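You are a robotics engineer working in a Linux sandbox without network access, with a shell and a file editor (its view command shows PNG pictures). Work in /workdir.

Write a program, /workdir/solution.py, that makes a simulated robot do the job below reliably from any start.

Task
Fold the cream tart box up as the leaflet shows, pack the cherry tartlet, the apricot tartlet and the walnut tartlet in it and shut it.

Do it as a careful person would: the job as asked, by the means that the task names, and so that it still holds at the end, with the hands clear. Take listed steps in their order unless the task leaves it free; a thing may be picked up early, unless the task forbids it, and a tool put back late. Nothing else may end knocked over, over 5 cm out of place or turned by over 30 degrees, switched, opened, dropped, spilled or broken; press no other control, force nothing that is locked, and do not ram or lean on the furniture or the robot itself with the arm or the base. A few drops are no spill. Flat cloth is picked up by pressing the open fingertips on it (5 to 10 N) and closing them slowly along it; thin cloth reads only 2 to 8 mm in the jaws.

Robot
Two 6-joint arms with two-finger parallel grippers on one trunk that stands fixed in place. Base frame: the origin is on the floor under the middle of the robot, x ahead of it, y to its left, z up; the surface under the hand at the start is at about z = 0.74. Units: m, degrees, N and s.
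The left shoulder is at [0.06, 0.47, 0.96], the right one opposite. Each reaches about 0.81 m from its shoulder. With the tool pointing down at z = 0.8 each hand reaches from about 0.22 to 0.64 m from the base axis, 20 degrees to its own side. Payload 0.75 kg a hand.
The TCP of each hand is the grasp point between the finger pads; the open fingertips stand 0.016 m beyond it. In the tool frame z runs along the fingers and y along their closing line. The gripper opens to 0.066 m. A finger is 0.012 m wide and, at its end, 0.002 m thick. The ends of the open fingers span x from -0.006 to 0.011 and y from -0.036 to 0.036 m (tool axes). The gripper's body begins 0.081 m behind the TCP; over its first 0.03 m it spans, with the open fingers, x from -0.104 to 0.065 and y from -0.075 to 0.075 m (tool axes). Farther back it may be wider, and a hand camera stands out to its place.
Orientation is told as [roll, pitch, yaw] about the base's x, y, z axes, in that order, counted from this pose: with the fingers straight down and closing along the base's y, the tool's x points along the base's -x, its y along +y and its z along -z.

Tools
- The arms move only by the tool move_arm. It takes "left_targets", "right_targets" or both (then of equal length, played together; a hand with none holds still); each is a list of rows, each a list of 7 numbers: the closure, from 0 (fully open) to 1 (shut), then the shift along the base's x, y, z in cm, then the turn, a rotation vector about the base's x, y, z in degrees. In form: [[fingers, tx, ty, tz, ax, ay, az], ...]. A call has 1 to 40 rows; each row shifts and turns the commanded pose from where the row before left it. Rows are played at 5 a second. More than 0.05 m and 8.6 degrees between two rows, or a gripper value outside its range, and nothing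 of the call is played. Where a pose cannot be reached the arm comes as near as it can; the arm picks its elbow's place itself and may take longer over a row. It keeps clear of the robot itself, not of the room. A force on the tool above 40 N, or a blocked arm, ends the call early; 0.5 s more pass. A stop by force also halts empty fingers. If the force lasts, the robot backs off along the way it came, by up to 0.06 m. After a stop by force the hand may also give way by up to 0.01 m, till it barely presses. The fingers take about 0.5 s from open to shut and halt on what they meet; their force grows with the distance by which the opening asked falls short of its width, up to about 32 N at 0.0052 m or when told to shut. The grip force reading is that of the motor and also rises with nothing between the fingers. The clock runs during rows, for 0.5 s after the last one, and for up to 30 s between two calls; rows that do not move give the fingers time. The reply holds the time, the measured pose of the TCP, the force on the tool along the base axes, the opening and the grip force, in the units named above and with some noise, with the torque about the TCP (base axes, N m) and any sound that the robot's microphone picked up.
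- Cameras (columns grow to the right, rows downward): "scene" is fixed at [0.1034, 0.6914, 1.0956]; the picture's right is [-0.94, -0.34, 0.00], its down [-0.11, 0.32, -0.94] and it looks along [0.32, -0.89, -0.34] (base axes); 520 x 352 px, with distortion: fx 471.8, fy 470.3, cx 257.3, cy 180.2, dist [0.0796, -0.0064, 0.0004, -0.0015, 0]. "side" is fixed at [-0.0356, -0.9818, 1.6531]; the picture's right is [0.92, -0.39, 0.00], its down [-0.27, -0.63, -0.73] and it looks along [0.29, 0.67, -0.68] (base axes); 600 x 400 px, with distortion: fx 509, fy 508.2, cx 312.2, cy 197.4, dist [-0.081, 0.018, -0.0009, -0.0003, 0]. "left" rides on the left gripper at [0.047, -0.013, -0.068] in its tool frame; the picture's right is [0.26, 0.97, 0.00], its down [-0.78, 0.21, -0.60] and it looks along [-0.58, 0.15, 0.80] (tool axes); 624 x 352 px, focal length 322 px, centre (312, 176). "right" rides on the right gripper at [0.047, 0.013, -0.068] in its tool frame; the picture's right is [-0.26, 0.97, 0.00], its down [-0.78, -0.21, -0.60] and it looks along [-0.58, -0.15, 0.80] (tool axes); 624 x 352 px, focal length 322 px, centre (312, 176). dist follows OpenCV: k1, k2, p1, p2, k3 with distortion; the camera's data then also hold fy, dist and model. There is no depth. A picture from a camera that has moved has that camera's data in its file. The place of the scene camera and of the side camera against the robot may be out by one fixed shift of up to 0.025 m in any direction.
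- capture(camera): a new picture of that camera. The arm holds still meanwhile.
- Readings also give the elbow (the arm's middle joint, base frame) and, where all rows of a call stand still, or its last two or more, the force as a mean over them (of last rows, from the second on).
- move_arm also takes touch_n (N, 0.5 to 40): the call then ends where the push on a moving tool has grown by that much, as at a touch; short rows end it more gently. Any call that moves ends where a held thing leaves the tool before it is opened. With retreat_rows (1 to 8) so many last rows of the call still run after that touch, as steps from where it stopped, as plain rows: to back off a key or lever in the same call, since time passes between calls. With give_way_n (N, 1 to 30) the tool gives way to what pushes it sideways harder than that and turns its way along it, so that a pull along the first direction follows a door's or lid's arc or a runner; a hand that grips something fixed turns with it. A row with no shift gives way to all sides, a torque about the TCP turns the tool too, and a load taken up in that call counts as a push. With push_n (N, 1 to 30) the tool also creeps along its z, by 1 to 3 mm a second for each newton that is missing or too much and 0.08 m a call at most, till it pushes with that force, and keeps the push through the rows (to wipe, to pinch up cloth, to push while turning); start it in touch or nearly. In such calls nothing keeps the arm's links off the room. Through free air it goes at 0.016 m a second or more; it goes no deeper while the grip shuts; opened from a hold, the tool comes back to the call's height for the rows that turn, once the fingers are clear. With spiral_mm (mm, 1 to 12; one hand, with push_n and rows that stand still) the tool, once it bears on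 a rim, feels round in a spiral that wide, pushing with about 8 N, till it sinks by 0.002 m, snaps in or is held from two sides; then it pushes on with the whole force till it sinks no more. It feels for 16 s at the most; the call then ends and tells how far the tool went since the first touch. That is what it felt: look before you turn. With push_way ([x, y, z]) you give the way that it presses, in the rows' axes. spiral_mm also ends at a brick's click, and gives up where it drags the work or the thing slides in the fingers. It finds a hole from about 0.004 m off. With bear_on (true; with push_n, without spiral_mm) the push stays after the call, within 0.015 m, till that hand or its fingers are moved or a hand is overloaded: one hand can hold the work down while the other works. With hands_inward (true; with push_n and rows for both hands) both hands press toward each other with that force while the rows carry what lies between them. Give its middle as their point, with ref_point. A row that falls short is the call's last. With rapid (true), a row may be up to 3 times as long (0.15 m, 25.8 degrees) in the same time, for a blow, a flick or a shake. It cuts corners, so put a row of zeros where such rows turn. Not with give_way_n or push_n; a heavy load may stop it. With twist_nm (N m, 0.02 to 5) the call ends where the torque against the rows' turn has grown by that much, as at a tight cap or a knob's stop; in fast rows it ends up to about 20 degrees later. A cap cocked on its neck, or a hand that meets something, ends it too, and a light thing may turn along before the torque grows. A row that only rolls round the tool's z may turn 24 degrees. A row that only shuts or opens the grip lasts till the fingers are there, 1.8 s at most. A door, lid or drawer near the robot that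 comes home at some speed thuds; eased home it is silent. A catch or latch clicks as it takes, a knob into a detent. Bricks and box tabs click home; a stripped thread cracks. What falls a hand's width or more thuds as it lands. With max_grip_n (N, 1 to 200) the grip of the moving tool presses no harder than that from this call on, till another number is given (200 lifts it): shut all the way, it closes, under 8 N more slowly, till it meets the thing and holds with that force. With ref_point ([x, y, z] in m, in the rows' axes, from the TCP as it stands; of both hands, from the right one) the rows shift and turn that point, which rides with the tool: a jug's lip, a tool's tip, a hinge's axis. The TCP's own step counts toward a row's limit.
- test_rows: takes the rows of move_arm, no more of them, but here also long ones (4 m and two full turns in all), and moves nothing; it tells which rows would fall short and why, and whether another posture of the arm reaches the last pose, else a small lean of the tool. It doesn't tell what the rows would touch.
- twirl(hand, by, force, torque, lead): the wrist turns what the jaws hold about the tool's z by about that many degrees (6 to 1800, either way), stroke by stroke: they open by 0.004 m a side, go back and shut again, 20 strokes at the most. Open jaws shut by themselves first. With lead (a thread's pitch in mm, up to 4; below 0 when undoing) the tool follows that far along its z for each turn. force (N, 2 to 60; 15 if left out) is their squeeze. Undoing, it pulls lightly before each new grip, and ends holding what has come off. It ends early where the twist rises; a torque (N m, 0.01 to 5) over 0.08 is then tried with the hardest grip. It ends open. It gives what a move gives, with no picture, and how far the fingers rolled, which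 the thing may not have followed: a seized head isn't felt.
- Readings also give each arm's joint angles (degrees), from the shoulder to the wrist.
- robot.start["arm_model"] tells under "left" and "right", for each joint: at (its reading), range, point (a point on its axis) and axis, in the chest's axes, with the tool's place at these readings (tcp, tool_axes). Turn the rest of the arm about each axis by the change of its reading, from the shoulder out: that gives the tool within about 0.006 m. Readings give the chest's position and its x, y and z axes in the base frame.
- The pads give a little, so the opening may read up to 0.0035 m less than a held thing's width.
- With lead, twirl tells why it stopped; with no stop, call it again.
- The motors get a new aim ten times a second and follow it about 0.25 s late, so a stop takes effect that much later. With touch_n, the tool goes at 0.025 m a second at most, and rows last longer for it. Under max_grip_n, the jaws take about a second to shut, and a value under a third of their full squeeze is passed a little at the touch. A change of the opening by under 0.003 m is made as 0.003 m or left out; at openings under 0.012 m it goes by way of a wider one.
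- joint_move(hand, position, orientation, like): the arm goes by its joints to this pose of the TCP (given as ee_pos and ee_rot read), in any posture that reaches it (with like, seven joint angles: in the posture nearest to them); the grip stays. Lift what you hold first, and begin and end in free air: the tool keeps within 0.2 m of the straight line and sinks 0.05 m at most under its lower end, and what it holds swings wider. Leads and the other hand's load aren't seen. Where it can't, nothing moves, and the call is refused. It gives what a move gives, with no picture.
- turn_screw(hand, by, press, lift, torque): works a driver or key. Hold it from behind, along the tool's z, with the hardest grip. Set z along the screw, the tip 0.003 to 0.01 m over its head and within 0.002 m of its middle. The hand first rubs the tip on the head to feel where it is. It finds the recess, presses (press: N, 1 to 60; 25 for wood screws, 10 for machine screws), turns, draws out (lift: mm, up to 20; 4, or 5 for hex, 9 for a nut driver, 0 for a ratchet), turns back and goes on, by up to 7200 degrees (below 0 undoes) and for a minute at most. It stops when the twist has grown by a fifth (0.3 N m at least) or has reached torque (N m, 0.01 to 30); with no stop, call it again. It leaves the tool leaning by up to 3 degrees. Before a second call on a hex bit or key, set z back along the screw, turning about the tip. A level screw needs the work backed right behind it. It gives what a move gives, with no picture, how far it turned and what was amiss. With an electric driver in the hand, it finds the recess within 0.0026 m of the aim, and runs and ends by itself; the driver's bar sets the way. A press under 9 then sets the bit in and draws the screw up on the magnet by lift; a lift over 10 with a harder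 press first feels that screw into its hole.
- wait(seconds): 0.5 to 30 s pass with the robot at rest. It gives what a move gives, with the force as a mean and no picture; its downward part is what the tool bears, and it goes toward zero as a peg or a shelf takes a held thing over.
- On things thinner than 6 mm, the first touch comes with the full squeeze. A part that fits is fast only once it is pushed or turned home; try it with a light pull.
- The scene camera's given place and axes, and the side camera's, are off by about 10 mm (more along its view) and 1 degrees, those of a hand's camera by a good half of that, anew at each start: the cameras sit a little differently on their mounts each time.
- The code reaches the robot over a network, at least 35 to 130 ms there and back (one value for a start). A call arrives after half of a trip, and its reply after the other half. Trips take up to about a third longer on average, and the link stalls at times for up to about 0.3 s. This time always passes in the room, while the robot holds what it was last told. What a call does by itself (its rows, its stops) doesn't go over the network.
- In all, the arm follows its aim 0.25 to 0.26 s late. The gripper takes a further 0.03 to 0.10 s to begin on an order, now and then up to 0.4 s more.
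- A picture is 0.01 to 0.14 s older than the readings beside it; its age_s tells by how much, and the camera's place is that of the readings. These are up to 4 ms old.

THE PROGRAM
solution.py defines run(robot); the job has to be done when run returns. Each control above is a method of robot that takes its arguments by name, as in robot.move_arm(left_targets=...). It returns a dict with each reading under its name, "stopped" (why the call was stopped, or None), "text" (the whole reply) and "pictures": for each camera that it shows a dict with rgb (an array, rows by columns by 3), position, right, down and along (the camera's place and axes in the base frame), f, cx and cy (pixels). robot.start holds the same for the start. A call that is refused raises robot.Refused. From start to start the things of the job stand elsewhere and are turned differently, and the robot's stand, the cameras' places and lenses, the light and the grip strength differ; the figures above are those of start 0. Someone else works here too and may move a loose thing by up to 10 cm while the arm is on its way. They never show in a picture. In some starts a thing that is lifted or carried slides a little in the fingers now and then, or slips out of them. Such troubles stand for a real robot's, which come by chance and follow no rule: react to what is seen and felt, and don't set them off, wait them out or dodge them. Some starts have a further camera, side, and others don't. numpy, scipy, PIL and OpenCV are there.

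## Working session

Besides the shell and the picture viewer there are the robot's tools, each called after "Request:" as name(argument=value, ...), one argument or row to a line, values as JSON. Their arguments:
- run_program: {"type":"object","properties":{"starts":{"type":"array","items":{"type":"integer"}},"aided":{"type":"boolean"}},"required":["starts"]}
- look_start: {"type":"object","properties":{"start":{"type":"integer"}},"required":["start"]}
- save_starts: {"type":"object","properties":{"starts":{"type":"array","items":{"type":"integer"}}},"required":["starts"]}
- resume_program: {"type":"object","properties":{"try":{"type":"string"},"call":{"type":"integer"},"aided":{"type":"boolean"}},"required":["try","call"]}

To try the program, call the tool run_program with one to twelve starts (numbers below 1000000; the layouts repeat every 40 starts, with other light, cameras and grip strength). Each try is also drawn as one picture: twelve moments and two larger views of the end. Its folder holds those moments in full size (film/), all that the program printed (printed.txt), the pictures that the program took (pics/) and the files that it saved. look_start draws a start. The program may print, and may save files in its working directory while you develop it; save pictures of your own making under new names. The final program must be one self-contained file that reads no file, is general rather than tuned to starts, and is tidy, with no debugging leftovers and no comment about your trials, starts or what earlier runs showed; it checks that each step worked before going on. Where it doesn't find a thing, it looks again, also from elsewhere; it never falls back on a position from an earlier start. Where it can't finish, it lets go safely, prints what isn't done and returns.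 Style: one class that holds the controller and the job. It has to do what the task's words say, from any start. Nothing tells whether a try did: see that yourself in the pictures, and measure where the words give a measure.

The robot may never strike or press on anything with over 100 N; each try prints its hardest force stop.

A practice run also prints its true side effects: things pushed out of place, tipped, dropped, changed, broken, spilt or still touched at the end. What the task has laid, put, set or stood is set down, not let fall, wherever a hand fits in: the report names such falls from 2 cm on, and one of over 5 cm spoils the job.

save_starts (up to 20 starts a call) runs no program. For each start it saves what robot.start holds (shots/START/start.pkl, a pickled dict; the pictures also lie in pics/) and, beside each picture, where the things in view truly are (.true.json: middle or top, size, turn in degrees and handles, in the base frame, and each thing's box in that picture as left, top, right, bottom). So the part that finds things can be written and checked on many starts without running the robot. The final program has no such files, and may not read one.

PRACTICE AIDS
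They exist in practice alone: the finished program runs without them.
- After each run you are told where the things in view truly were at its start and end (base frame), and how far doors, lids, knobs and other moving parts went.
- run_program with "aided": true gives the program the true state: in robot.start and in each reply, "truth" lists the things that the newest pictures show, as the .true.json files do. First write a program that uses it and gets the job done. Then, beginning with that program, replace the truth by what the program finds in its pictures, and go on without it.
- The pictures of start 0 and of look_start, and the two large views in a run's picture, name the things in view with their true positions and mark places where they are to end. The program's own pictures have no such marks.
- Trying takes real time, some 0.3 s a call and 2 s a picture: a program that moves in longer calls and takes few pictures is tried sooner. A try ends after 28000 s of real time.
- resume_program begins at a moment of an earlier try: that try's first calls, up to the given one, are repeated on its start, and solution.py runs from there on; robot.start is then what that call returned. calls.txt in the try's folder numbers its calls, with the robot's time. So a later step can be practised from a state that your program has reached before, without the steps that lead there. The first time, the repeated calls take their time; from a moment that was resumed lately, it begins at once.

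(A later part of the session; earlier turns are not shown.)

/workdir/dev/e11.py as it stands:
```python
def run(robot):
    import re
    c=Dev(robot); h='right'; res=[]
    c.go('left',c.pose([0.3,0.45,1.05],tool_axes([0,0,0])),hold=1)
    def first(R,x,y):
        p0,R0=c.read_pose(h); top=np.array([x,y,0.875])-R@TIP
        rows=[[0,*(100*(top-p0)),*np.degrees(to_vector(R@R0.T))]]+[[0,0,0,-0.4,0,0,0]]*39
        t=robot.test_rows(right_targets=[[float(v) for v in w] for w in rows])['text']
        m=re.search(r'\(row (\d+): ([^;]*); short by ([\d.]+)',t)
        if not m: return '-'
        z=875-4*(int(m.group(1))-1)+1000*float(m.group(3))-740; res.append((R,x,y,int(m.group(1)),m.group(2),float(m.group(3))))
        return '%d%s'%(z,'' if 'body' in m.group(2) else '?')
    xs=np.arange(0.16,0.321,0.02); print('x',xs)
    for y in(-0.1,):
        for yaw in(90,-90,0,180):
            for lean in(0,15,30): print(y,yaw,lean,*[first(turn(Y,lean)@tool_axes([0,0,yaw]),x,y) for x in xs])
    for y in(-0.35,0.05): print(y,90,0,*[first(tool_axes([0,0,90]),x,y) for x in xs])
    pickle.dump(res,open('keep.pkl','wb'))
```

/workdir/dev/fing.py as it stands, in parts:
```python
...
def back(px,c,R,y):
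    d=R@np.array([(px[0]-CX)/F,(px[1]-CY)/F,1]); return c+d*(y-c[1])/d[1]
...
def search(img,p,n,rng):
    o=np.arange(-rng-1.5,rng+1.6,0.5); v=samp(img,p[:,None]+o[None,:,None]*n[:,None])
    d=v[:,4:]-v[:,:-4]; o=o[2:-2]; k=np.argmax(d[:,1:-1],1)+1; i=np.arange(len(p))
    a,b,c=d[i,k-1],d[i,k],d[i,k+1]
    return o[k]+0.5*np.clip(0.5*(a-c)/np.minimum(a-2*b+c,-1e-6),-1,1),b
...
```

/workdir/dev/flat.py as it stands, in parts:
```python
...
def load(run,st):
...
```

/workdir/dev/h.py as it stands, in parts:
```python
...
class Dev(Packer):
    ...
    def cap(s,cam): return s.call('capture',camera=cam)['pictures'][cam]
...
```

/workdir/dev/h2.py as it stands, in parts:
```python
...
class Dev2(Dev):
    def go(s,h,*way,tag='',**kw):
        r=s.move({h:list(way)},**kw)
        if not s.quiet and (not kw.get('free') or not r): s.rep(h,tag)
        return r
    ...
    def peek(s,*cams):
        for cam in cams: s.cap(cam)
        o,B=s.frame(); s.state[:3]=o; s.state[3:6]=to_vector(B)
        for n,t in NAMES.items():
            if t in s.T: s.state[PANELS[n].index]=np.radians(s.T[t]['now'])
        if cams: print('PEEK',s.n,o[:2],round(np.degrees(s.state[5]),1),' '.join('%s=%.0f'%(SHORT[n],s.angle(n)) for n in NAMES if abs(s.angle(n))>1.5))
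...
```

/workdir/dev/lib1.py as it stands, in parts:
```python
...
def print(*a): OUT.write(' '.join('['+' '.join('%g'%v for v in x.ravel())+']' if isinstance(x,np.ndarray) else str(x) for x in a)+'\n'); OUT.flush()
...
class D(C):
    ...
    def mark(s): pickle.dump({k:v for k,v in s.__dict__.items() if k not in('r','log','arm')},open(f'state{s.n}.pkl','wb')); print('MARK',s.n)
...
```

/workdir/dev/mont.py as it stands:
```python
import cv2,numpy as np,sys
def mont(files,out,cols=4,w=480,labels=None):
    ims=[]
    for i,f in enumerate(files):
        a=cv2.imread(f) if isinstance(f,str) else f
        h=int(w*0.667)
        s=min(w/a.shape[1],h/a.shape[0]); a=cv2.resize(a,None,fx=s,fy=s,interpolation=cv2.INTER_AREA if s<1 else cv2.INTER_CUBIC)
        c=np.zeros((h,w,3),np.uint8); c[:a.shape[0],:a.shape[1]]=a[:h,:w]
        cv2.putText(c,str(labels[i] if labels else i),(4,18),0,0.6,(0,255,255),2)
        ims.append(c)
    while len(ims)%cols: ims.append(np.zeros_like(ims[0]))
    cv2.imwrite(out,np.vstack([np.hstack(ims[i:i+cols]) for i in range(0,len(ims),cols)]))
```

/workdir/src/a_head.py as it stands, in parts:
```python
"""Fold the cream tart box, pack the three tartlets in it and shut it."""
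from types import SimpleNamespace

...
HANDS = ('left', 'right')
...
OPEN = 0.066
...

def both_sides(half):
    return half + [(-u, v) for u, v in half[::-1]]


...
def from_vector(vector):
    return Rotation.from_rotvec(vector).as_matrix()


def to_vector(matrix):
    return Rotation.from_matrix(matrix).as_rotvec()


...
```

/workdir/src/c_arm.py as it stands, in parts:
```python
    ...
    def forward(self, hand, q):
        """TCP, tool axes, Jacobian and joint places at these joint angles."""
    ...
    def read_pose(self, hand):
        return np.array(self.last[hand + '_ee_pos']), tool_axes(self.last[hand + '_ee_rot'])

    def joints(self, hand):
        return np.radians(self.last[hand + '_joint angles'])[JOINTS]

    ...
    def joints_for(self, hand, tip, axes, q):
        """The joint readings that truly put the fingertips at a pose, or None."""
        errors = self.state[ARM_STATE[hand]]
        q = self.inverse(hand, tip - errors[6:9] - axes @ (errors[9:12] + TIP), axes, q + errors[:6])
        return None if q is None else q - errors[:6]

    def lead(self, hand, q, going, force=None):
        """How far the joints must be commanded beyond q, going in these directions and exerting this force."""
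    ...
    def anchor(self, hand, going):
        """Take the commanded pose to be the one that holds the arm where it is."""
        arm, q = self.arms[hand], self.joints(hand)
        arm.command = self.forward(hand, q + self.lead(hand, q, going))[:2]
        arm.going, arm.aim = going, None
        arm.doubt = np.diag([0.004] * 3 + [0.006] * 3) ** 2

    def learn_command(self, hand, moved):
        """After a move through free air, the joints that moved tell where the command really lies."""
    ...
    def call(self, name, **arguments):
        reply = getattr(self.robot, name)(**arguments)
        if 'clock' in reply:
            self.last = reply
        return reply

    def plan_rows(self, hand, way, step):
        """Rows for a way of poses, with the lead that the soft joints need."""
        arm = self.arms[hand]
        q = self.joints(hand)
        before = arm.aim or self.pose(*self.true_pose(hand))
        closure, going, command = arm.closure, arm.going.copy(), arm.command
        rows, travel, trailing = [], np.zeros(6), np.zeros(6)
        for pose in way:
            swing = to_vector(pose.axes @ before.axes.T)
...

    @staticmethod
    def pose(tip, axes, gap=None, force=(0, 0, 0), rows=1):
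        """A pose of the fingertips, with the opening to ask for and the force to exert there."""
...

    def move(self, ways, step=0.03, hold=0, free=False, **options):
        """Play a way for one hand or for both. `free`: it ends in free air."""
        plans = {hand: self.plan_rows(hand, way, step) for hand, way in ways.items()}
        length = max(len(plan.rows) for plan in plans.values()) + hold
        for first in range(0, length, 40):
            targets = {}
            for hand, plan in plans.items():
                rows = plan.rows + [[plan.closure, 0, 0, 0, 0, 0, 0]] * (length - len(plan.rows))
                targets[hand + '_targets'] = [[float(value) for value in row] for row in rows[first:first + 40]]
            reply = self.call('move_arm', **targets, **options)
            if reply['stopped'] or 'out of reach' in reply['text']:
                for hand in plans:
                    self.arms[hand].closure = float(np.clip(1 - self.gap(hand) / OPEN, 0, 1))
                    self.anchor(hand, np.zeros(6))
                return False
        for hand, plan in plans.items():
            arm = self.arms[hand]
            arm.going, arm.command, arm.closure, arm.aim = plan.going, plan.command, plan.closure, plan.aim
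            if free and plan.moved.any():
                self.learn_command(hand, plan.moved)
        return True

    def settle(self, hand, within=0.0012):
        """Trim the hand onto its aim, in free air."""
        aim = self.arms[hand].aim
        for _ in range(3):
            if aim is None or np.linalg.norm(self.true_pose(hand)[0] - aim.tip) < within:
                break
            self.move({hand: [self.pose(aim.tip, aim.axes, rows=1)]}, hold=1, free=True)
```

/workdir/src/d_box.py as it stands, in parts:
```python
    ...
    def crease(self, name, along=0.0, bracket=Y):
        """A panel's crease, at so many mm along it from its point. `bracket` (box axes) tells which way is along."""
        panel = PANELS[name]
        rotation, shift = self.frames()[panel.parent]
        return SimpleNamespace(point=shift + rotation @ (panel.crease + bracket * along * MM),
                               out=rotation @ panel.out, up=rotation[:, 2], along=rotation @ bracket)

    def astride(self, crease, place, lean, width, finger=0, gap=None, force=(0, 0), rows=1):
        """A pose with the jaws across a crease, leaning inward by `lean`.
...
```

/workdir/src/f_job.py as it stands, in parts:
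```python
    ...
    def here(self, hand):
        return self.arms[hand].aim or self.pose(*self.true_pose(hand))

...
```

```bash
cd /workdir; cat dev/b2.py dev/h.py dev/h2.py dev/o.sh dev/m.py; for f in e8 e19 e20 e30 e32 e35 e36; do echo "#### $f"; cat dev/$f.py; done
```

```text
import sys,re,base64,glob
def cut(f,stop="if __name__"):
    s=open('/workdir/dev/'+f).read(); s=s[:s.index(stop)] if stop in s else s
    return '\n'.join(l for l in s.split('\n') if not re.match(r'(from (fing|lib0|geo|flat) |import sys;)',l))+'\n'
s=''.join(open('/workdir/src/'+f).read() for f in('a_head.py','b_class.py','c_arm.py','d_box.py','f_job.py'))
s+='Rot=Rotation\n'+cut('fing.py')+cut('flat.py','def load(')+'def coarse'+open('/workdir/dev/flat.py').read().split('def coarse')[1]+cut('h.py')+cut('h2.py')
st='None'
if len(sys.argv)>2:
    r,n=sys.argv[2].split(':'); st="__import__('base64').b64decode(%r)"%base64.b64encode(open(glob.glob(f'/workdir/runs/{r}*/state{n}.pkl')[0],'rb').read()).decode()
open('/workdir/solution.py','w').write(s+f'STATE={st}\n'+open(sys.argv[1]).read())
import pickle
OUT=open('out.txt','w')
def fmt(x): return '['+' '.join('%g'%(round(v,3)+0) for v in x.ravel())+']' if isinstance(x,np.ndarray) else str(x)
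def print(*a): OUT.write(' '.join(fmt(x) for x in a)+'\n'); OUT.flush()
class Dev(Packer):
    def __init__(s,robot,state=None):
        s.log=[]; s.n=0; s.T={}; s.quiet=False
        if state: s.__dict__.update(pickle.loads(state)); s.robot=robot; s.log=[]
        else:
            Packer.__init__(s,robot); s.mount={}; s.P={h:np.diag(np.array([.015,.008,.008,.05,.035,.04]+[.004]*3+[.001]*3)**2) for h in HANDS}
        s.note(robot.start,'start',{})
        if not state: s.ref=s.frame()
    def note(s,L,name,kw):
        for t in L.get('truth',[]): s.T[t['name'].replace('cream tart box ','')]=t
        s.log.append(dict(n=s.n,name=name,kw=kw,L={k:v for k,v in L.items() if k!='pictures'}))
    def call(s,name,**kw):
        L=Packer.call(s,name,**kw); s.n+=1; s.note(L,name,kw); return L
    def mark(s):
        d={k:v for k,v in s.__dict__.items() if k not in('robot','log')}; d['last']={k:v for k,v in s.last.items() if k not in('pictures','truth')}
        pickle.dump(d,open(f'state{s.n}.pkl','wb')); print('MARK',s.n)
    def save(s): pickle.dump(s.log,open('log.pkl','wb')); s.mark()
    def cap(s,cam): return s.call('capture',camera=cam)['pictures'][cam]
    def ang(s): return {k:t['now'] for k,t in s.T.items() if 'now' in t and abs(t['now'])>0.9}
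    def frame(s):
        T=s.T; b=T['cream tart box']; y0=b['yaw']-180; y0=(y0+180)%360-180
        if 'front wall' in T and 'back wall' in T:
            d=np.array(T['front wall']['pivot'])-T['back wall']['pivot']; y=np.degrees(np.arctan2(-d[0],d[1]))
            if abs(y-y0)<0.8: y0=(y+y0)/2
        return np.array([*b['centre'][:2],0.74]),turn(Z,y0)
    def look(s,h):
        rgb=s.cap(h)['rgb']; o,B=s.frame(); first=h not in s.mount
        if first: s.mount[h]=fit_fingers(rgb,h)[0]
        ct,Rt=fcam(h,s.mount[h]); p,R=s.true_pose(h); p=p-R@TIP; M=fmask(h,s.mount[h],s.gap(h)); P,N,_=outline()
        cc,RR=B.T@(p+R@ct-o),B.T@R@Rt
        if first: cc,RR=coarse(rgb,cc,RR,M,P,N)
        cc,RR,e,ok,Q,H=fit_pose(rgb,cc,RR,M,P,N,(15,10,6,4,2,2))
        Rm=B@RR@Rt.T; pm=o+B@cc-Rm@ct; Bb=np.kron(np.eye(2),B); cov=np.linalg.inv(Bb@H@Bb.T+np.eye(6))+np.diag([0.8e-3]*3+[0.003]*3)**2
        x=s.state[ARM_STATE[h]]
        A=np.c_[s.forward(h,s.joints(h)+x[:6])[2],np.eye(6)[:,:3],np.vstack([R,np.zeros((3,3))])]; r=np.r_[pm-p,to_vector(Rm@R.T)]
        K=s.P[h]@A.T@np.linalg.inv(A@s.P[h]@A.T+cov); x+=K@r; s.P[h]=s.P[h]-K@A@s.P[h]; s.arms[h].aim=None
        print('look',h,round(e,2),ok.sum(),(r*[1e3,1e3,1e3,57,57,57]).round(1))
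    def rep(s,h,tag=''):
        L=s.last; b=s.T.get('cream tart box',{}); o,B=s.ref; p,R=s.true_pose(h); w=s.arms[h].aim or s.pose(p,R)
        snd=L['text'][L['text'].find('sound'):].split('\n')[0] if 'sound' in L['text'] else ''
        print(s.n,tag,h[0],(1000*B.T@(p-o)).round(0),'e',(1000*B.T@(p-w.tip)).round(1),np.degrees(B.T@to_vector(R@w.axes.T)).round(0),'F',(B.T@L[h+'_contact_force']).round(0),'g',round(1000*s.gap(h),1),L[h+'_grasp_force'],L['stopped'] or ('REACH' if 'out of reach' in L['text'] else ''),snd,'|',(1e3*B.T@(np.array(b['centre'])-o)).round(0),b.get('yaw'),b.get('tilt') or '',' '.join(''.join(w[0] for w in k.split())+'=%.0f'%v for k,v in s.ang().items()))
    def go(s,h,*way,tag='',**kw):
        r=s.move({h:list(way)},**kw)
        if not s.quiet: s.rep(h,tag)
        return r
    def bp(s,u,v,z): o,B=s.ref; return o+B@np.array([u,v,z])/1e3
    def bR(s,yaw,ru=0,rv=0): B=s.ref[1]; return B@turn(X,ru)@turn(Y,rv)@tool_axes([0,0,yaw])
    def P_(s,u,v,z,yaw=0,ru=0,rv=0,gap=None,f=(0,0,0),n=1,side=0,w=None):
        R=s.bR(yaw,ru,rv); w=gap if w is None else w
        return s.pose(s.bp(u,v,z)-(side*w/2e3*R[:,1] if side else 0),R,None if gap is None else gap/1e3,s.ref[1]@np.array(f,float),n)
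    def adopt(s,n):
        s.last=s.robot.start; s.n=n; s.ref=s.frame()
        for h in HANDS: s.anchor(h,np.zeros(6)); s.arms[h].closure=float(np.clip(1-s.gap(h)/OPEN,0,1)); s.arms[h].doubt*=4
    def th(s,name): return s.T[name]['now']
class Hinge:
    """r outward, z up (mm from the hinge at table level), lean>0 inward"""
    def __init__(s,c,h,at,out,yaw):
        s.c=c; s.h=h; s.at=np.array(at,float); s.out=np.array([*out,0.]); s.yaw=yaw
    def pose(s,r,z,lean,w,gap='w',f=(0,0),n=1,ref=1,along=0):
        # (r,z): tip of the outer (ref=1) or inner (ref=-1) finger at opening w
        c=s.c; B=c.ref[1]; ax=np.cross(s.out,Z); R=B@turn(ax,lean)@tool_axes([0,0,s.yaw]); t=np.radians(lean)
        r,z=r-ref*w/2*np.cos(t),z-ref*w/2*np.sin(t); g=w if gap=='w' else gap
        return c.pose(c.bp(*(np.r_[s.at,0]+r*s.out+z*Z+along*ax)),R,None if g is None else g/1e3,B@(f[0]*s.out+f[1]*Z),n)
    def jack(s,th,lean,L,d,gap=0,f=(0,0),n=1):
        t,p=np.radians([th,lean]); E=np.array([L*np.cos(t)+1.5*np.sin(t),1.5+L*np.sin(t)-1.5*np.cos(t)])
        tip=E-d*np.array([-np.sin(p),np.cos(p)])-0.1*d*np.array([np.cos(p),np.sin(p)]); a=t-p
        w=max(2,d/np.tan(a)+3/np.sin(a)-0.1*d); return s.pose(*tip,lean,w,gap=w if gap=='w' else gap,f=f,n=n)
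NAMES={n:n.replace('far','left').replace('near','right').replace('wing','lid wing').replace('flap','lid flap') for n in PANELS if n!='base'}
SHORT={n:''.join(w[0] for w in n.split()) for n in NAMES}; SHORT.update({'front wall':'FW','wall top':'WT','inner wall':'IW','back wall':'BW','lid':'LID','flap':'FL'})
class Dev2(Dev):
    def go(s,h,*way,tag='',**kw):
        r=s.move({h:list(way)},**kw)
        if not s.quiet and (not kw.get('free') or not r): s.rep(h,tag)
        return r
    def rep(s,h,tag=''):
        L=s.last; b=s.T.get('cream tart box',{}); o,B=s.state[:3],s.box_axes(); p,R=s.true_pose(h); w=s.arms[h].aim or s.pose(p,R)
        snd=' '.join(l for l in L['text'].split('\n') if 'sound' in l or 'heard' in l)
        o2,B2=s.frame(); A={SHORT[n]:s.T[t]['now'] for n,t in NAMES.items() if t in s.T}; old=getattr(s,'shown',{}); ch={k:v for k,v in A.items() if abs(v-old.get(k,0))>1.5}; s.shown={**old,**ch}
        print(s.n,tag,h[0],(1000*B.T@(p-o)).round(0),'e',(1000*B.T@(p-w.tip)).round(0),'F',(B.T@L[h+'_contact_force']).round(0),'g',round(1000*s.gap(h),1),round(L[h+'_grasp_force']),L['stopped'] or ('REACH' if 'out of reach' in L['text'] else ''),snd,'|',np.r_[1e3*(B.T@(o2-o))[:2],np.degrees(to_vector(B2@B.T)[2])].round(0),b.get('tilt') or '',' '.join('%s=%.0f'%kv for kv in ch.items()))
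    def peek(s,*cams):
        for cam in cams: s.cap(cam)
        o,B=s.frame(); s.state[:3]=o; s.state[3:6]=to_vector(B)
        for n,t in NAMES.items():
            if t in s.T: s.state[PANELS[n].index]=np.radians(s.T[t]['now'])
        if cams: print('PEEK',s.n,o[:2],round(np.degrees(s.state[5]),1),' '.join('%s=%.0f'%(SHORT[n],s.angle(n)) for n in NAMES if abs(s.angle(n))>1.5))
    def pause(s,t): Packer.pause(s,t)
def guard(f):
    def run(robot):
        c=Dev2(robot,STATE)
        try: f(c)
        except Exception:
            import traceback; print(traceback.format_exc()[-900:])
        c.save()
    return run
cat $(ls -d /workdir/runs/* | tail -1)/out.txt
import sys,glob,cv2,numpy as np
from mont import mont
run=sorted(glob.glob('/workdir/runs/*'))[-1] if len(sys.argv)<2 or sys.argv[1]=='-' else glob.glob('/workdir/runs/'+sys.argv[1]+'*')[0]
pat=sys.argv[2] if len(sys.argv)>2 else '*'
fs=[f for p in pat.split(',') for f in sorted(glob.glob(run+'/pics/'+p+'.png')) if '/000_' not in f]
sl=sys.argv[3] if len(sys.argv)>3 else ':'
fs=eval('fs['+sl+']'); cols=int(sys.argv[4]) if len(sys.argv)>4 else 3; w=int(sys.argv[5]) if len(sys.argv)>5 else 520
mont([(255*(cv2.imread(f)/255.)**0.75).astype(np.uint8) for f in fs],'/workdir/v/a.png',cols,w,[f.split('/')[-1][:-4] for f in fs])
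#### e8
def run(robot):
    c=Dev(robot); P=c.P_; k=dict(hold=1,free=True)
    h='right'; c.go('left',c.pose([0.3,0.38,1.0],tool_axes([0,0,0])),**k)
    c.go(h,P(-30,-100,220,0,0,25),**k); c.look(h)
    c.go(h,P(0,-60,170,90,-15),**k); c.look(h)
    c.go(h,P(-80,0,90,90),**k); c.look(h)
    for p in((-80,0,60),(-80,0,70),(-70,0,70),(-70,-10,65),(-75,-10,65),(-75,-10,62),(-60,-250,200)): c.go(h,P(*p,90),**k)
    h='left'
    c.go(h,P(0,130,220,-90,-10),**k); c.look(h)
    c.go(h,P(-60,100,170,0,-25),**k); c.look(h)
    c.go(h,P(0,120,90,-90,-30),**k); c.look(h); c.mark()
    c.go(h,P(30,60,40,0,-35,gap=0),P(30,60,12,0,-35,n=3),**k); c.settle(h); c.rep(h)
    c.go(h,P(30,60,3,0,-35,n=2),P(30,60,3,0,-35,f=(0,0,-12),n=2),hold=1); c.cap('side'); c.mark()
    h='right'; c.ref=c.frame()
    def Q(u,z,lean=-5,v=-30,**k): return P(u,v,z,90,0,lean,gap=66,side=1,**k)
    c.go(h,Q(-156,80,v=-100),Q(-156,35),Q(-156,8,n=3),**k); c.mark()
    c.go(h,Q(-156,0,f=(0,0,-2),n=3),hold=1)
    c.go(h,Q(-148,0,f=(1,0,-2),n=2),Q(-148,0,f=(6,0,-1),n=3),hold=1); c.mark()
    for th in(5,10,20,30,40):
        t=np.radians(th); c.go(h,Q(-97.5-50.4*np.cos(t)-1.5*np.sin(t),1.5+50.4*np.sin(t)-1.5*np.cos(t),f=(6*np.cos(t)-2*np.sin(t),0,-6*np.sin(t)*0+1),n=2))
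    for u in(-125,-115,-105,-98): c.go(h,Q(u,32,n=2),hold=1)
    c.cap(h);c.cap('side')
    c.go(h,Q(-150,32,n=4),hold=2)
    for u in(-85,-75,-65,-55):
        c.go(h,Q(u,30,n=4),hold=2); c.go(h,Q(-135,30,n=3),hold=2)
    c.call('wait',seconds=20); c.rep(h); c.cap('side')
    c.save()
#### e19
@guard
def run(c):
    h='right'; c.move({'left':[c.pose([0.3,0.3,1.0],tool_axes([0,0,0]))]},free=True); c.peek('side')
    c.drag(h,0.37,-0.2); c.peek('side')
    for side,a1,a2,goal in(('far',-117,-50,(0.405,-0.23,-10)),('near',112,20,(0.36,-0.23,0))):
        if not c.pinch_up(h,c.crease(side+' side',a1),48.5,46): return
        c.peek()
        if not c.bend_over(h,c.crease(side+' side',a2),lambda a:polar(50.4,a),20,135): return
        c.carry_box(h,*goal); c.let_go(h); c.peek('side'); c.mark()
#### e20
@guard
def run(c):
    h='right'
    for side,u,flips in(('far',-55,(-1,-1)),('near',55,(1,1))):
        c.peek(); c.hold_down('left',u,175,45,height=0.06)
        for end,flip in zip(('front','back'),flips):
            c.peek(); c.state[PANELS[side+' side'].index]=np.pi/2
            if not c.roll_in(h,f'{side} {end} ear',27,36,147,flip): return
            c.peek('side'); c.mark()
        c.lift_off('left')
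    c.peek('side','scene')
#### e30
@guard
def run(c):
    h='right'; c.travel('left',c.pose([0.3,0.2,0.95],tool_axes([0,0,0]))); c.peek()
    def S(lean,gap,f=0,rows=3): return c.astride(c.crease('far side',30),polar(24,90+lean),lean,0,0,gap,(0,-f),rows)
    c.travel(h,c.shifted(S(-10,34),0.045*Z),0.1); c.go(h,S(-10,34),hold=1,free=True); c.go(h,S(-10,0.5),hold=2,max_grip_n=25)
    c.carry_box(h,0.32,-0.125,0); c.rep(h); c.peek(); c.mark()
    p=S(-18,None); B=c.box_axes(); c.go(h,c.pose(p.tip+0.045*Z,turn(B[:,0],6.5)@p.axes,rows=6),hold=2); c.cap('side')
    print([(k,t['centre']) for k,t in c.T.items() if k in('inner wall','lid','right side')])
    cr=c.crease('front wall',20,X)
    def L(v,z,lean=-50,f=(0,0),rows=3): return c.astride(cr,(v,z),lean,50,1,None,f,rows)
    c.travel('left',L(125,25),0.1); c.go('left',L(78,22),hold=1); c.cap('left'); c.mark()
    c.go(h,S(-10,None,0,6),S(-10,None,10)); c.cap('left')
    for b in(25,40,55,70): c.go('left',L(*(polar(82,b)+polar(2,b-90)),f=polar(2,b+100)))
    c.pause(4); c.go('left',L(*polar(84,35),rows=5),L(125,35)); c.let_go(h); c.peek('side'); c.mark()
#### e32
@guard
def run(c):
    h='left'; cr=c.crease('front wall',45,X); b=c.angle('front wall'); cr2=c.crease('front wall',-5,X)
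    def L(b,s,r=31,lean=-45,f=0,rows=3,off=(0,0)): return c.astride(cr,polar(50,b)+polar(r,s)+polar(2,s-90)+off,lean,44,1,None,polar(f,s+90),rows)
    def R(b,f=0,up=0,rows=3): return c.astride(cr2,polar(34,b)+(0,2.5+up),36,0,0,0,(0,-f),rows)
    c.go(h,L(b,b,70,off=(3,-5)),L(b,b,off=(3,-5)),hold=1,free=True); c.rep(h)
    c.travel('right',R(b,up=40),0.1); c.go('right',R(b,up=6),hold=1,free=True); c.rep('right')
    c.move({'right':[R(b/2,3),R(0,10),R(0,22)],h:[L(b/2,30),L(0,32,f=2),L(0,34,f=3)]}); c.rep('right'); c.rep(h); c.cap(h)
    for s,f in((45,4),(65,4),(88,4),(108,4)): c.go(h,L(0,s,f=f))
    c.pause(8); c.rep(h); c.go(h,L(0,62,rows=5),L(0,62,off=(25,25))); c.lift_off('right',0.07); c.peek('side'); c.mark()
    c.hold_down('right',0,-45,30,18,height=0.07); c.peek(); c.mark()
#### e35
@guard
def run(c):
    cr=c.crease('front wall',0,X); h='left'
    def O(p,lean,w=66,f=(0,0),rows=3): return c.astride(cr,p,lean,w,1,None,f,rows)
    def P(b,roll,r,lean,w=None,f=0,rows=3,gap=None):
        wt=min(roll-5,88); tip=polar(50,b)+polar(6.9,b+wt)+polar(r,b+roll)+polar(2.2,b+roll-90); n=polar(1,b-90)
        if w is None: w=(1.5-tip@n)/(polar(1,lean)@n)
        return c.astride(cr,tip,lean,w,-1,gap,f if np.ndim(f) else polar(f,b+roll+90),rows)
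    c.travel(h,O((72,16),-45),0.12); c.go(h,O((62,-1),-45,f=(0,-2))); c.go(h,O((41,-1),-45,f=(-1,-1)))
    for g,lean in((15,-45),(35,-47),(55,-50),(72,-54),(86,-56)): c.go(h,O(polar(41,g)+polar(1.5,g-90),lean,f=polar(3,g+95)))
    c.cap(h); c.mark()
    for a in((87,58,35,-55,None,(-3,0)),(87,75,35,-50,None,(-2,-1)),(88,95,35,-45,None,(-1,-4)),(88,110,35,-43,None,(-1,-6)),(88,125,35,-38,None,(-1,-5))): c.go(h,P(*a),max_grip_n=200)
    c.cap(h); c.mark()
    for a in((88,142,35,-28,None,(-1,-2)),(88,160,35,-15,None,(-1,-2))): c.go(h,P(*a))
    c.go(h,P(89,178,35,-3,10,(0,-2),gap=0),hold=4); print(c.last['text'][-300:]); c.cap(h); c.mark()
#### e36
@guard
def run(c):
    c.peek(); cr=c.crease('front wall',0,X); h='left'
    c.anchor('right',np.zeros(6)); p=c.here('right'); c.go('right',c.pose([*p.tip[:2],0.744],p.axes,0,-18*Z,3))
    def O(z,lean,w,f=(0,0),gap=None,rows=3): return c.astride(cr,(1.5,z),lean,w,1,gap,f,rows)
    c.go(h,O(26,-3,24),hold=1); c.go(h,O(11,-3,27,(0,-3)),hold=1); c.go(h,O(10,-2,10,(0,-1),0),hold=6,max_grip_n=200); c.cap(h)
    print([l for l in c.log[-2]['L']['text'].split('\n') if 'joint' not in l and 'chest' not in l and '_' not in l]); c.mark()
```

```bash
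cd /workdir; ls runs | tail -5; ls runs/059*; ls runs/059*/pics runs/058*/pics; python3 - <<'E'
import pickle,glob
log=pickle.load(open(glob.glob('runs/059*/log.pkl')[0],'rb'))
T={}
for e in log:
    for t in e['L'].get('truth',[]): T[t['name']]=t
for k,t in T.items(): print(t)
E
cat runs/058*/out.txt runs/059*/out.txt
```

```text
055_start8
056_start8
057_start8
058_start8
059_start8
calls.txt
film.png
log.pkl
out.txt
printed.txt
solution.py
state169.pkl
{'name': 'cream tart box', 'centre': [0.323, -0.138, 0.741], 'size': [0.195, 0.183, 0.003], 'yaw': -178.0, 'tilt': 0, 'foot_top_z': [0.74, 0.743]}
{'name': 'cherry tartlet', 'centre': [0.416, 0.274, 0.754], 'size': [0.05, 0.05, 0.019], 'yaw': -110.0, 'tilt': 0, 'foot_top_z': [0.745, 0.764]}
{'name': 'cream tart box inside', 'top': [0.323, -0.139, 0.743], 'size': [0.168, 0.146], 'yaw': -178.0}
{'name': 'apricot tartlet', 'centre': [0.492, 0.242, 0.754], 'size': [0.05, 0.05, 0.019], 'yaw': -70.0, 'tilt': 0, 'foot_top_z': [0.745, 0.764]}
{'name': 'walnut tartlet', 'centre': [0.567, 0.21, 0.754], 'size': [0.05, 0.05, 0.019], 'yaw': -30.0, 'tilt': 0, 'foot_top_z': [0.745, 0.764]}
{'name': 'cream tart box wall top', 'centre': [0.319, -0.049, 0.791], 'moves': 'turns', 'axis': [1.0, 0.04, 0.0], 'pivot': [0.319, -0.045, 0.791], 'now': 93.1, 'shut_open': [90.0, 0.0]}
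{'name': 'cream tart box front wall', 'centre': [0.319, -0.046, 0.767], 'moves': 'turns', 'axis': [1.0, 0.04, 0.0], 'pivot': [0.319, -0.046, 0.741], 'now': 88.8, 'shut_open': [90.0, 0.0]}
{'name': 'cream tart box inner wall', 'centre': [0.32, -0.061, 0.768], 'handles': [[0.32, -0.066, 0.753]], 'moves': 'turns', 'axis': [1.0, 0.04, 0.0], 'pivot': [0.319, -0.052, 0.791], 'now': 67.7, 'shut_open': [90.0, 0.0]}
{'name': 'cream tart box left front ear', 'centre': [0.387, -0.047, 0.767], 'handles': [[0.365, -0.048, 0.757]], 'moves': 'turns', 'axis': [0.0, 0.0, 1.0], 'pivot': [0.417, -0.046, 0.767], 'now': 89.5, 'shut_open': [90.0, 0.0]}
{'name': 'cream tart box back wall', 'centre': [0.327, -0.254, 0.742], 'moves': 'turns', 'axis': [-1.0, -0.04, 0.0], 'pivot': [0.326, -0.229, 0.741], 'now': 0.0, 'shut_open': [90.0, 0.0]}
{'name': 'cream tart box right front ear', 'centre': [0.251, -0.052, 0.767], 'handles': [[0.274, -0.051, 0.762]], 'moves': 'turns', 'axis': [0.0, 0.0, -1.0], 'pivot': [0.222, -0.053, 0.767], 'now': 89.5, 'shut_open': [90.0, 0.0]}
{'name': 'cream tart box left back ear', 'centre': [0.395, -0.225, 0.767], 'handles': [[0.374, -0.227, 0.757]], 'moves': 'turns', 'axis': [0.0, 0.0, -1.0], 'pivot': [0.423, -0.222, 0.767], 'now': 86.6, 'shut_open': [90.0, 0.0]}
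{'name': 'cream tart box right back ear', 'centre': [0.256, -0.23, 0.767], 'handles': [[0.278, -0.231, 0.762]], 'moves': 'turns', 'axis': [0.0, 0.0, 1.0], 'pivot': [0.228, -0.23, 0.767], 'now': 86.4, 'shut_open': [90.0, 0.0]}
{'name': 'cream tart box left side', 'centre': [0.42, -0.134, 0.767], 'moves': 'turns', 'axis': [0.04, -1.0, 0.0], 'pivot': [0.42, -0.134, 0.741], 'now': 89.9, 'shut_open': [90.0, 0.0]}
{'name': 'cream tart box right side', 'centre': [0.225, -0.141, 0.767], 'moves': 'turns', 'axis': [-0.04, 1.0, 0.0], 'pivot': [0.225, -0.141, 0.741], 'now': 89.9, 'shut_open': [90.0, 0.0]}
{'name': 'cream tart box lid', 'centre': [0.331, -0.366, 0.742], 'moves': 'turns', 'axis': [-1.0, -0.04, 0.0], 'pivot': [0.328, -0.279, 0.742], 'now': -0.0, 'shut_open': [90.0, 0.0]}
147  l [1 131 24] e [1 1 0] F [-4 7 7] g 65.9 0   | [0 0 0]  
148  l [-1 110 24] e [-1 1 0] F [-3 5 2] g 65.9 0   | [0 0 0]  
149  l [0 105 38] e [0 -4 4] F [0 0 -5] g 65.9 0   | [0 0 0]  FW=29
150  l [-1 103 49] e [-1 -1 1] F [3 -5 -6] g 65.9 0   | [0 0 0]  FW=39
151  l [0 96 58] e [0 0 -1] F [-1 2 -5] g 65.9 0   | [0 0 0]  FW=54
152  l [-1 88 66] e [-1 2 -1] F [3 1 0] g 65.9 0   | [1 0 0]  FW=70
153  l [-1 78 69] e [-1 1 -1] F [-3 7 3] g 65.9 0   | [1 0 0]  FW=84 WT=57 ffe=92 nfe=92
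MARK 154
155  l [1 77 57] e [1 -1 3] F [-3 8 2] g 58.1 1   | [1 0 0]  FW=88 WT=55 ffe=98 nfe=97
156  l [2 74 48] e [2 0 4] F [-3 8 6] g 61.7 2   | [1 0 0]  WT=63
157  l [2 72 35] e [2 0 3] F [-3 7 7] g 59.7 4   | [1 0 0]  WT=78 IW=7 fs=86 ffe=105 ns=86 nfe=104
158  l [3 74 32] e [0 0 0] F [1 0 1] g 54.3 3 stopped in row 2 (left hand): the held thing left the tool; the commanded pose is now the measured one  | [1 0 0]  FW=91 WT=84 fs=89 ns=88
159  l [4 71 29] e [4 -4 9] F [-2 7 12] g 48.8 3   | [3 -8 0]  WT=90 IW=11 fs=92 ffe=104 ns=92
MARK 160
161  l [4 70 33] e [4 -8 14] F [-3 7 13] g 35.9 12   | [3 -8 0]  WT=84 IW=29 ffe=101 nfe=101
162  l [2 74 25] e [0 0 0] F [1 -5 1] g 22.6 4 stopped in row 3 (left hand): the held thing left the tool; the commanded pose is now the measured one  | [3 -9 0]  FW=89 WT=97 IW=52 ffe=90 nfe=90
163  l [2 77 27] e [2 -9 11] F [-1 2 9] g 16.3 32   | [2 -9 0]  WT=96 IW=64
_grasp_force: 23.6
right_joint angles: [35.8, 27.6, 0.0, 125.8, 69.9, 24.4, -31.7]
right_elbow: [0.2151, -0.3581, 1.1979]
left joints allow a turn about the tool's z of: [230.0, -110.0]
chest position: [-0.0, -0.0, 0.9602]
chest axes: [[1.0, 0.0, 0.0001], [0.0, 1.0, 0.0001], [-0.0001, -0.0001, 1.0]]
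MARK 164
MARK 164
165  r [1 -36 5] e [0 -1 1] F [-3 1 22] g 0.0 23   | [0 0 0]  
166  l [0 82 26] e [0 1 -2] F [0 -2 4] g 24.5 2   | [0 0 0]  IW=52 fs=90 ns=90
167  l [2 81 17] e [2 1 4] F [-1 4 10] g 26.4 5   | [0 0 0]  FW=90 IW=55 ffe=92 nfe=92
168  l [2 84 17] e [2 -4 6] F [6 -11 2] g 19.8 28   | [1 0 0]  FW=89 WT=93 IW=68 ffe=90 nfe=90
['clock: 365.5']
MARK 169
MARK 169ls: cannot access 'runs/059*/pics': No such file or directory
ls: cannot access 'runs/058*/pics': No such file or directory
```

```bash
cd /workdir; python3 - <<'E'
s=open('src/c_arm.py').read()
a=s.index('    def plan_rows('); b=s.index('    @staticmethod\n    def pose(')
s=s[:a]+'''    def plan(self, hand, way, step):
        """The commanded poses, row by row, for a way of poses, with the lead that the soft joints need."""
        arm = self.arms[hand]
        q = self.joints(hand)
        before = self.here(hand)
        closure, going = arm.closure, arm.going.copy()
        commands, travel, trailing = [], np.zeros(6), np.zeros(6)
        for pose in way:
            swing = to_vector(pose.axes @ before.axes.T)
            count = max(pose.rows, int(np.ceil(max(np.linalg.norm(pose.tip - before.tip) / step,
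                                                   np.linalg.norm(swing) / min(4 * step, 0.11)))))
            closure = closure if pose.gap is None else float(np.clip(1 - pose.gap / OPEN, 0, 1))
            for share in np.arange(1, count + 1) / count:
                q_next = self.joints_for(hand, before.tip + share * (pose.tip - before.tip),
                                         from_vector(share * swing) @ before.axes, q)
                if q_next is None:
                    raise Failed('the %s arm cannot reach there' % hand)
                change = q_next - q
                moving = np.abs(change) > np.radians(0.03)
                travel = np.where(moving & (change * going <= 0), -trailing, travel) + np.abs(change)
                trailing = 0.5 * trailing + np.abs(change)
                going = np.where(moving, np.sign(change), going)
                q = q_next
                force = before.force + share * (pose.force - before.force)
                commands.append((*self.forward(hand, q + self.lead(hand, q, going, force))[:2], closure))
            before = pose
        return SimpleNamespace(commands=commands, going=going, aim=before, moved=travel > np.radians(0.5))

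'''+s[b:]
a=s.index('    def move(self'); b=s.index('    def settle(')
s=s[:a]+'''    def send(self, queue, options):
        """Play as much of a queue of commands (for each row, a command for each hand) as one call takes.

        Returns the reply and how many of the commands were played."""
        rows, done = {hand: [] for hand in queue[0]}, []
        for number, commands in enumerate(queue):
            steps = {hand: np.r_[100 * (tcp - self.arms[hand].command[0]),
                                 np.degrees(to_vector(axes @ self.arms[hand].command[1].T))]
                     for hand, (tcp, axes, _) in commands.items()}
            parts = 1 + int(max(max(np.linalg.norm(step[:3]) / 4.9, np.linalg.norm(step[3:]) / 8.5)
                                for step in steps.values()))
            if len(done) + parts > 40:
                break
            done += [number] * parts
            for hand, (tcp, axes, closure) in commands.items():
                rows[hand] += [[closure, *(steps[hand] / parts).tolist()]] * parts
                self.arms[hand].command, self.arms[hand].closure = (tcp, axes), closure
        reply = self.call('move_arm', **{hand + '_targets': rows[hand] for hand in rows}, **options)
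        row = re.search(r'row (\\d+)', reply['stopped'] or '')
        return reply, done[min(int(row[1]), len(done)) - 1] if row else done[-1] + 1

    def move(self, ways, step=0.03, hold=0, free=False, **options):
        """Play a way for one hand or for both, and tell whether it ran to its end. `free`: it ends in free air."""
        plans = {hand: self.plan(hand, way, step) for hand, way in ways.items()}
        length = max(len(plan.commands) for plan in plans.values()) + hold
        queue = [{hand: plan.commands[min(row, len(plan.commands) - 1)] for hand, plan in plans.items()}
                 for row in range(length)]
        while queue:
            reply, played = self.send(queue, options)
            queue = queue[played:]
            if reply['stopped']:
                self.recover([hand for hand in HANDS if hand not in plans])
            if 'out of reach' in reply['text'] or (reply['stopped'] and 'left the tool' not in reply['stopped']):
                for hand in plans:
                    self.arms[hand].aim = None
                    if not reply['stopped']:
                        self.anchor(hand, np.zeros(6))
                return False
        for hand, plan in plans.items():
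            self.arms[hand].going, self.arms[hand].aim = plan.going, plan.aim
            if free and plan.moved.any():
                self.learn_command(hand, plan.moved)
        return True

    def recover(self, resting):
        """A stop sets both hands' commands to where the hands are. Give the resting ones theirs back."""
        wanted = {hand: (*self.arms[hand].command, self.arms[hand].closure) for hand in resting}
        for hand in HANDS:
            self.arms[hand].command = self.read_pose(hand)
            self.arms[hand].doubt = np.diag([0.004] * 3 + [0.006] * 3) ** 2
        if wanted:
            self.send([wanted] * 2, {})

'''+s[b:]
open('src/c_arm.py','w').write(s)
s=open('src/a_head.py').read()
s=s.replace('from types import','import re\nfrom types import')
s=s.replace('def both_sides','''class Failed(Exception):
    """A step that did not work."""


def both_sides''')
open('src/a_head.py','w').write(s)
s=open('dev/h2.py').read()
s=s.replace("        r=s.move({h:list(way)},**kw)\n        if not s.quiet and","        n=len(s.log); r=s.move({h:list(way)},**kw)\n        for e in s.log[n:-1]:\n            if e['L'].get('stopped') or 'sound' in e['L']['text']: print('  (',e['n'],(e['L']['stopped'] or '')[:60],[l for l in e['L']['text'].split('\\n') if 'sound' in l],')')\n        if not s.quiet and")
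open('dev/h2.py','w').write(s)
E
cat > dev/e37.py <<'E'
@guard
def run(c):
    c.peek(); cr=c.crease('front wall',0,X); h='left'
    def O(z,lean,w,f=(0,0),gap=None,rows=3): return c.astride(cr,(1.5,z),lean,w,1,gap,f,rows)
    def A(): print('   ',[c.T[k]['now'] for k in('front wall','wall top','inner wall')],c.T['inner wall']['pivot'])
    for z in(16,20,24,28,32,36): c.go(h,O(z,-2,16,(0,2),0),hold=2); A()
    c.cap(h); c.mark()
E
python3 dev/b2.py dev/e37.py 059:169
```

```text
(no output)
```

Request:
resume_program(
  try="059_start8",
  call=169,
  aided=true,
)

```text
start 8: the program ran to its end; ended at 375 s after 7 calls; force stops 0; side effects: tart box is still touched; tart box front is still touched; tart box inner is still touched; picture: runs/060_start8/film.png
truly, at the start (base frame, m): cream tart box middle [0.391, -0.061, 0.741], turned 169.0 degrees; cherry tartlet middle [0.416, 0.274, 0.754], turned -110.0 degrees; cream tart box inside top [0.391, -0.063, 0.743], turned 169.0 degrees; apricot tartlet middle [0.492, 0.242, 0.754], turned -70.0 degrees; walnut tartlet middle [0.567, 0.21, 0.754], turned -30.0 degrees; cream tart box right side middle [0.271, -0.039, 0.741], turned to 0.0 degrees (shut 90.0, open 0.0); cream tart box back wall middle [0.37, -0.176, 0.741], turned to -0.0 degrees (shut 90.0, open 0.0); black baking tray middle [0.492, 0.242, 0.746], turned -110.0 degrees; cream tart box right back ear middle [0.25, -0.153, 0.741], turned to 0.0 degrees (shut 90.0, open 0.0); cream tart box inner wall middle [0.423, 0.109, 0.741], turned to 0.0 degrees (shut 90.0, open 0.0); cream tart box front wall middle [0.413, 0.054, 0.741], turned to -0.0 degrees (shut 90.0, open 0.0); cream tart box right front ear middle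 [0.292, 0.077, 0.741], turned to -0.0 degrees (shut 90.0, open 0.0); cream tart box left side middle [0.512, -0.083, 0.741], turned to 0.0 degrees (shut 90.0, open 0.0); cream tart box wall top middle [0.418, 0.082, 0.741], turned to -0.0 degrees (shut 90.0, open 0.0); cream tart box left back ear middle [0.491, -0.198, 0.741], turned to 0.0 degrees (shut 90.0, open 0.0); cream tart box lid middle [0.35, -0.285, 0.741], turned to 0.0 degrees (shut 90.0, open 0.0)
truly, at the end (base frame, m): cream tart box middle [0.322, -0.137, 0.742], turned -178.0 degrees; cherry tartlet middle [0.416, 0.274, 0.754], turned -110.0 degrees; cream tart box inside top [0.322, -0.139, 0.743], turned -178.0 degrees; apricot tartlet middle [0.492, 0.242, 0.754], turned -70.0 degrees; walnut tartlet middle [0.567, 0.21, 0.754], turned -30.0 degrees; cream tart box inner wall middle [0.318, -0.052, 0.77], turned to 108.7 degrees (shut 90.0, open 0.0); cream tart box front wall middle [0.318, -0.046, 0.768], turned to 89.9 degrees (shut 90.0, open 0.0); cream tart box wall top middle [0.318, -0.049, 0.793], turned to 71.5 degrees (shut 90.0, open 0.0); cream tart box left front ear middle [0.387, -0.046, 0.768], turned to 89.6 degrees (shut 90.0, open 0.0); cream tart box back wall middle [0.327, -0.254, 0.741], turned to 0.3 degrees (shut 90.0, open 0.0); cream tart box right front ear middle [0.249, -0.052, 0.768], turned to 89.6 degrees (shut 90.0, open 0.0); cream tart box left back ear middle [0.396, -0.224, 0.767], turned to 86.6 degrees (shut 90.0, open 0.0); cream tart box right back ear middle [0.256, -0.23, 0.767], turned to 86.4 degrees (shut 90.0, open 0.0); cream tart box left side middle [0.42, -0.133, 0.767], turned to 88.4 degrees (shut 90.0, open 0.0); cream tart box right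 side middle [0.224, -0.141, 0.767], turned to 88.4 degrees (shut 90.0, open 0.0); cream tart box lid middle [0.332, -0.365, 0.741], turned to -0.0 degrees (shut 90.0, open 0.0)
truly, parts that move: cream tart box right side turns from 90 (shut) to 0 (open) degrees: 0 at the start, 0 to 135.8 on the way, 88.4 at the end; cream tart box back wall turns from 90 (shut) to 0 (open) degrees: -0 at the start, -1 to 1.3 on the way, 0.3 at the end; cream tart box right back ear turns from 90 (shut) to 0 (open) degrees: 0 at the start, -2 to 146.5 on the way, 86.4 at the end; cream tart box inner wall turns from 90 (shut) to 0 (open) degrees: 0 at the start, 0 to 108.7 on the way, 108.7 at the end; cream tart box front wall turns from 90 (shut) to 0 (open) degrees: -0 at the start, -1.1 to 91 on the way, 89.9 at the end; cream tart box right front ear turns from 90 (shut) to 0 (open) degrees: -0 at the start, -1.9 to 145.8 on the way, 89.6 at the end; cream tart box left side turns from 90 (shut) to 0 (open) degrees: 0 at the start, 0 to 136 on the way, 88.4 at the end; cream tart box wall top turns from 90 (shut) to 0 (open) degrees: -0 at the start, -0.2 to 103 on the way, 71.5 at the end
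```

```bash
cd /workdir; sh dev/o.sh
```

```text
170  l [1 84 17] e [1 -1 -1] F [1 -1 2] g 19.6 28   | [0 0 0]  IW=69
    [88.8, 92.0, 69.3] [0.319, -0.052, 0.791]
171  l [1 85 17] e [1 0 -5] F [2 -3 -10] g 19.0 26   | [0 0 0]  WT=90 IW=72
    [88.7, 90.0, 72.2] [0.319, -0.052, 0.792]
172  l [1 86 18] e [1 1 -8] F [4 -9 -11] g 16.0 32   | [-1 0 0]  WT=80 IW=87
    [88.8, 80.2, 87.1] [0.319, -0.052, 0.793]
173  l [1 87 19] e [1 2 -11] F [7 -13 -12] g 14.1 25   | [-1 0 0]  WT=75 IW=96
    [89.0, 75.0, 95.5] [0.319, -0.052, 0.794]
174  l [1 87 18] e [1 2 -16] F [8 -17 -12] g 13.1 23   | [-1 0 0]  WT=73 IW=99
    [89.2, 73.3, 98.6] [0.319, -0.052, 0.794]
175  l [0 90 19] e [0 5 -19] F [4 -8 -16] g 8.4 26   | [-1 1 0]  WT=72 IW=109
    [89.9, 71.5, 108.7] [0.318, -0.052, 0.794]
MARK 176
MARK 176
```

```bash
cd /workdir; python3 - <<'E'
import pickle,glob
log=pickle.load(open(glob.glob('runs/060*/log.pkl')[0],'rb'))
print([ (k,v) for k,v in log[-2]['L'].items() if k not in('truth','text')]); print(log[-2]['L']['text'][:200])
E
cat > dev/e38.py <<'E'
@guard
def run(c):
    cr=c.crease('front wall',0,X); h='left'
    def O(z,lean,w,f=(0,0),gap=None,rows=3): return c.astride(cr,(1.5,z),lean,w,1,gap,f,rows)
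    def A(): print('   ',[c.T[k]['now'] for k in('front wall','wall top','inner wall')],c.T['inner wall']['pivot'])
    for f in(0,8,16,24,30): c.go(h,O(18,0,9,(0,-f),0),hold=2); A()
    c.mark(); c.go(h,O(18,0,30),hold=3); A(); c.cap(h); c.mark()
E
python3 dev/b2.py dev/e38.py 060:176
```

```text
[('stopped', None), ('clock', 375.4), ('left_ee_pos', [0.3232, -0.0522, 0.7728]), ('left_ee_rot', [0.6, -3.2, -1.6]), ('left_contact_force', [4.5, -7.7, -15.8]), ('left_mean force', [6.94, -13.18, -14.93]), ('left_ft_torque', [-0.05, -0.34, -0.04]), ('left_finger_gap', 0.0084), ('left_grasp_force', 26.0), ('left_joint angles', [64.3, 61.4, 0.0, 43.9, -3.2, 73.8, 63.6]), ('left_elbow', [0.1868, 0.2072, 1.051]), ('right_ee_pos', [0.3244, -0.1834, 0.754]), ('right_ee_rot', [28.5, -2.0, 3.5]), ('right_contact_force', [-3.2, -0.9, 28.7]), ('right_mean force', [-2.91, -0.67, 26.65]), ('right_ft_torque', [0.21, 0.21, -0.02]), ('right_finger_gap', 0.0), ('right_grasp_force', 23.4), ('right_joint angles', [35.9, 27.7, 0.0, 125.8, 69.9, 24.3, -32.7]), ('right_elbow', [0.2159, -0.357, 1.198]), ("left joints allow a turn about the tool's z of", [240.0, -110.0]), ('chest position', [-0.0001, -0.0, 0.9602]), ('chest axes', [[1.0, 0.0, 0.0002], [0.0, 1.0, 0.0], [-0.0002, 0.0, 1.0]])]
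clock: 375.4
left_ee_pos: [0.3232, -0.0522, 0.7728]
left_ee_rot: [0.6, -3.2, -1.6]
left_contact_force: [4.5, -7.7, -15.8]
left_mean force: [6.94, -13.18, -14.93]
left_ft_torque: [-0.05, -0.34, -0.04]
```

Request:
resume_program(
  try="060_start8",
  call=176,
  aided=true,
)

```text
start 8: the program ran to its end; ended at 385 s after 7 calls; force stops 0; side effects: tart box is still touched; picture: runs/061_start8/film.png
truly, at the start (base frame, m): cream tart box middle [0.391, -0.061, 0.741], turned 169.0 degrees; cherry tartlet middle [0.416, 0.274, 0.754], turned -110.0 degrees; cream tart box inside top [0.391, -0.063, 0.743], turned 169.0 degrees; apricot tartlet middle [0.492, 0.242, 0.754], turned -70.0 degrees; walnut tartlet middle [0.567, 0.21, 0.754], turned -30.0 degrees; cream tart box right side middle [0.271, -0.039, 0.741], turned to 0.0 degrees (shut 90.0, open 0.0); cream tart box back wall middle [0.37, -0.176, 0.741], turned to -0.0 degrees (shut 90.0, open 0.0); black baking tray middle [0.492, 0.242, 0.746], turned -110.0 degrees; cream tart box right back ear middle [0.25, -0.153, 0.741], turned to 0.0 degrees (shut 90.0, open 0.0); cream tart box inner wall middle [0.423, 0.109, 0.741], turned to 0.0 degrees (shut 90.0, open 0.0); cream tart box front wall middle [0.413, 0.054, 0.741], turned to -0.0 degrees (shut 90.0, open 0.0); cream tart box right front ear middle [0.292, 0.077, 0.741], turned to -0.0 degrees (shut 90.0, open 0.0); cream tart box left side middle [0.512, -0.083, 0.741], turned to 0.0 degrees (shut 90.0, open 0.0); cream tart box wall top middle [0.418, 0.082, 0.741], turned to -0.0 degrees (shut 90.0, open 0.0); cream tart box left back ear middle [0.491, -0.198, 0.741], turned to 0.0 degrees (shut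 90.0, open 0.0); cream tart box lid middle [0.35, -0.285, 0.741], turned to 0.0 degrees (shut 90.0, open 0.0)
truly, at the end (base frame, m): cream tart box middle [0.322, -0.137, 0.741], turned -177.0 degrees; cream tart box inside top [0.322, -0.139, 0.743], turned -177.0 degrees; apricot tartlet middle [0.492, 0.242, 0.754], turned -70.0 degrees; walnut tartlet middle [0.567, 0.21, 0.754], turned -30.0 degrees; cream tart box inner wall middle [0.318, -0.052, 0.768], turned to 100.0 degrees (shut 90.0, open 0.0); cream tart box front wall middle [0.318, -0.045, 0.767], turned to 89.5 degrees (shut 90.0, open 0.0); cream tart box wall top middle [0.318, -0.048, 0.792], turned to 79.1 degrees (shut 90.0, open 0.0); cream tart box left front ear middle [0.387, -0.045, 0.767], turned to 89.6 degrees (shut 90.0, open 0.0); cream tart box back wall middle [0.327, -0.253, 0.741], turned to 0.0 degrees (shut 90.0, open 0.0); cream tart box left back ear middle [0.396, -0.223, 0.767], turned to 86.6 degrees (shut 90.0, open 0.0); cream tart box right back ear middle [0.256, -0.23, 0.767], turned to 86.4 degrees (shut 90.0, open 0.0); cream tart box left side middle [0.42, -0.132, 0.767], turned to 88.6 degrees (shut 90.0, open 0.0); cream tart box right side middle [0.224, -0.141, 0.767], turned to 88.6 degrees (shut 90.0, open 0.0); cream tart box lid middle [0.332, -0.365, 0.741], turned to -0.0 degrees (shut 90.0, open 0.0); cream tart box left lid wing middle [0.445, -0.363, 0.742], turned to 0.4 degrees (shut 90.0, open 0.0); cream tart box right lid wing middle [0.22, -0.373, 0.742], turned to 0.1 degrees (shut 90.0, open 0.0)
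truly, parts that move: cream tart box right side turns from 90 (shut) to 0 (open) degrees: 0 at the start, 0 to 89.9 on the way, 88.6 at the end; cream tart box back wall turns from 90 (shut) to 0 (open) degrees: -0 at the start, -0 to 0.3 on the way, 0 at the end; cream tart box right back ear turns from 90 (shut) to 0 (open) degrees: 0 at the start, 0 to 86.4 on the way, 86.4 at the end; cream tart box inner wall turns from 90 (shut) to 0 (open) degrees: 0 at the start, 0 to 108.7 on the way, 100 at the end; cream tart box front wall turns from 90 (shut) to 0 (open) degrees: -0 at the start, -0 to 90 on the way, 89.5 at the end; cream tart box right front ear turns from 90 (shut) to 0 (open) degrees: -0 at the start, -0 to -0 on the way, -0 at the end; cream tart box left side turns from 90 (shut) to 0 (open) degrees: 0 at the start, 0 to 89.9 on the way, 88.6 at the end; cream tart box wall top turns from 90 (shut) to 0 (open) degrees: -0 at the start, -0 to 93.1 on the way, 79.1 at the end
```

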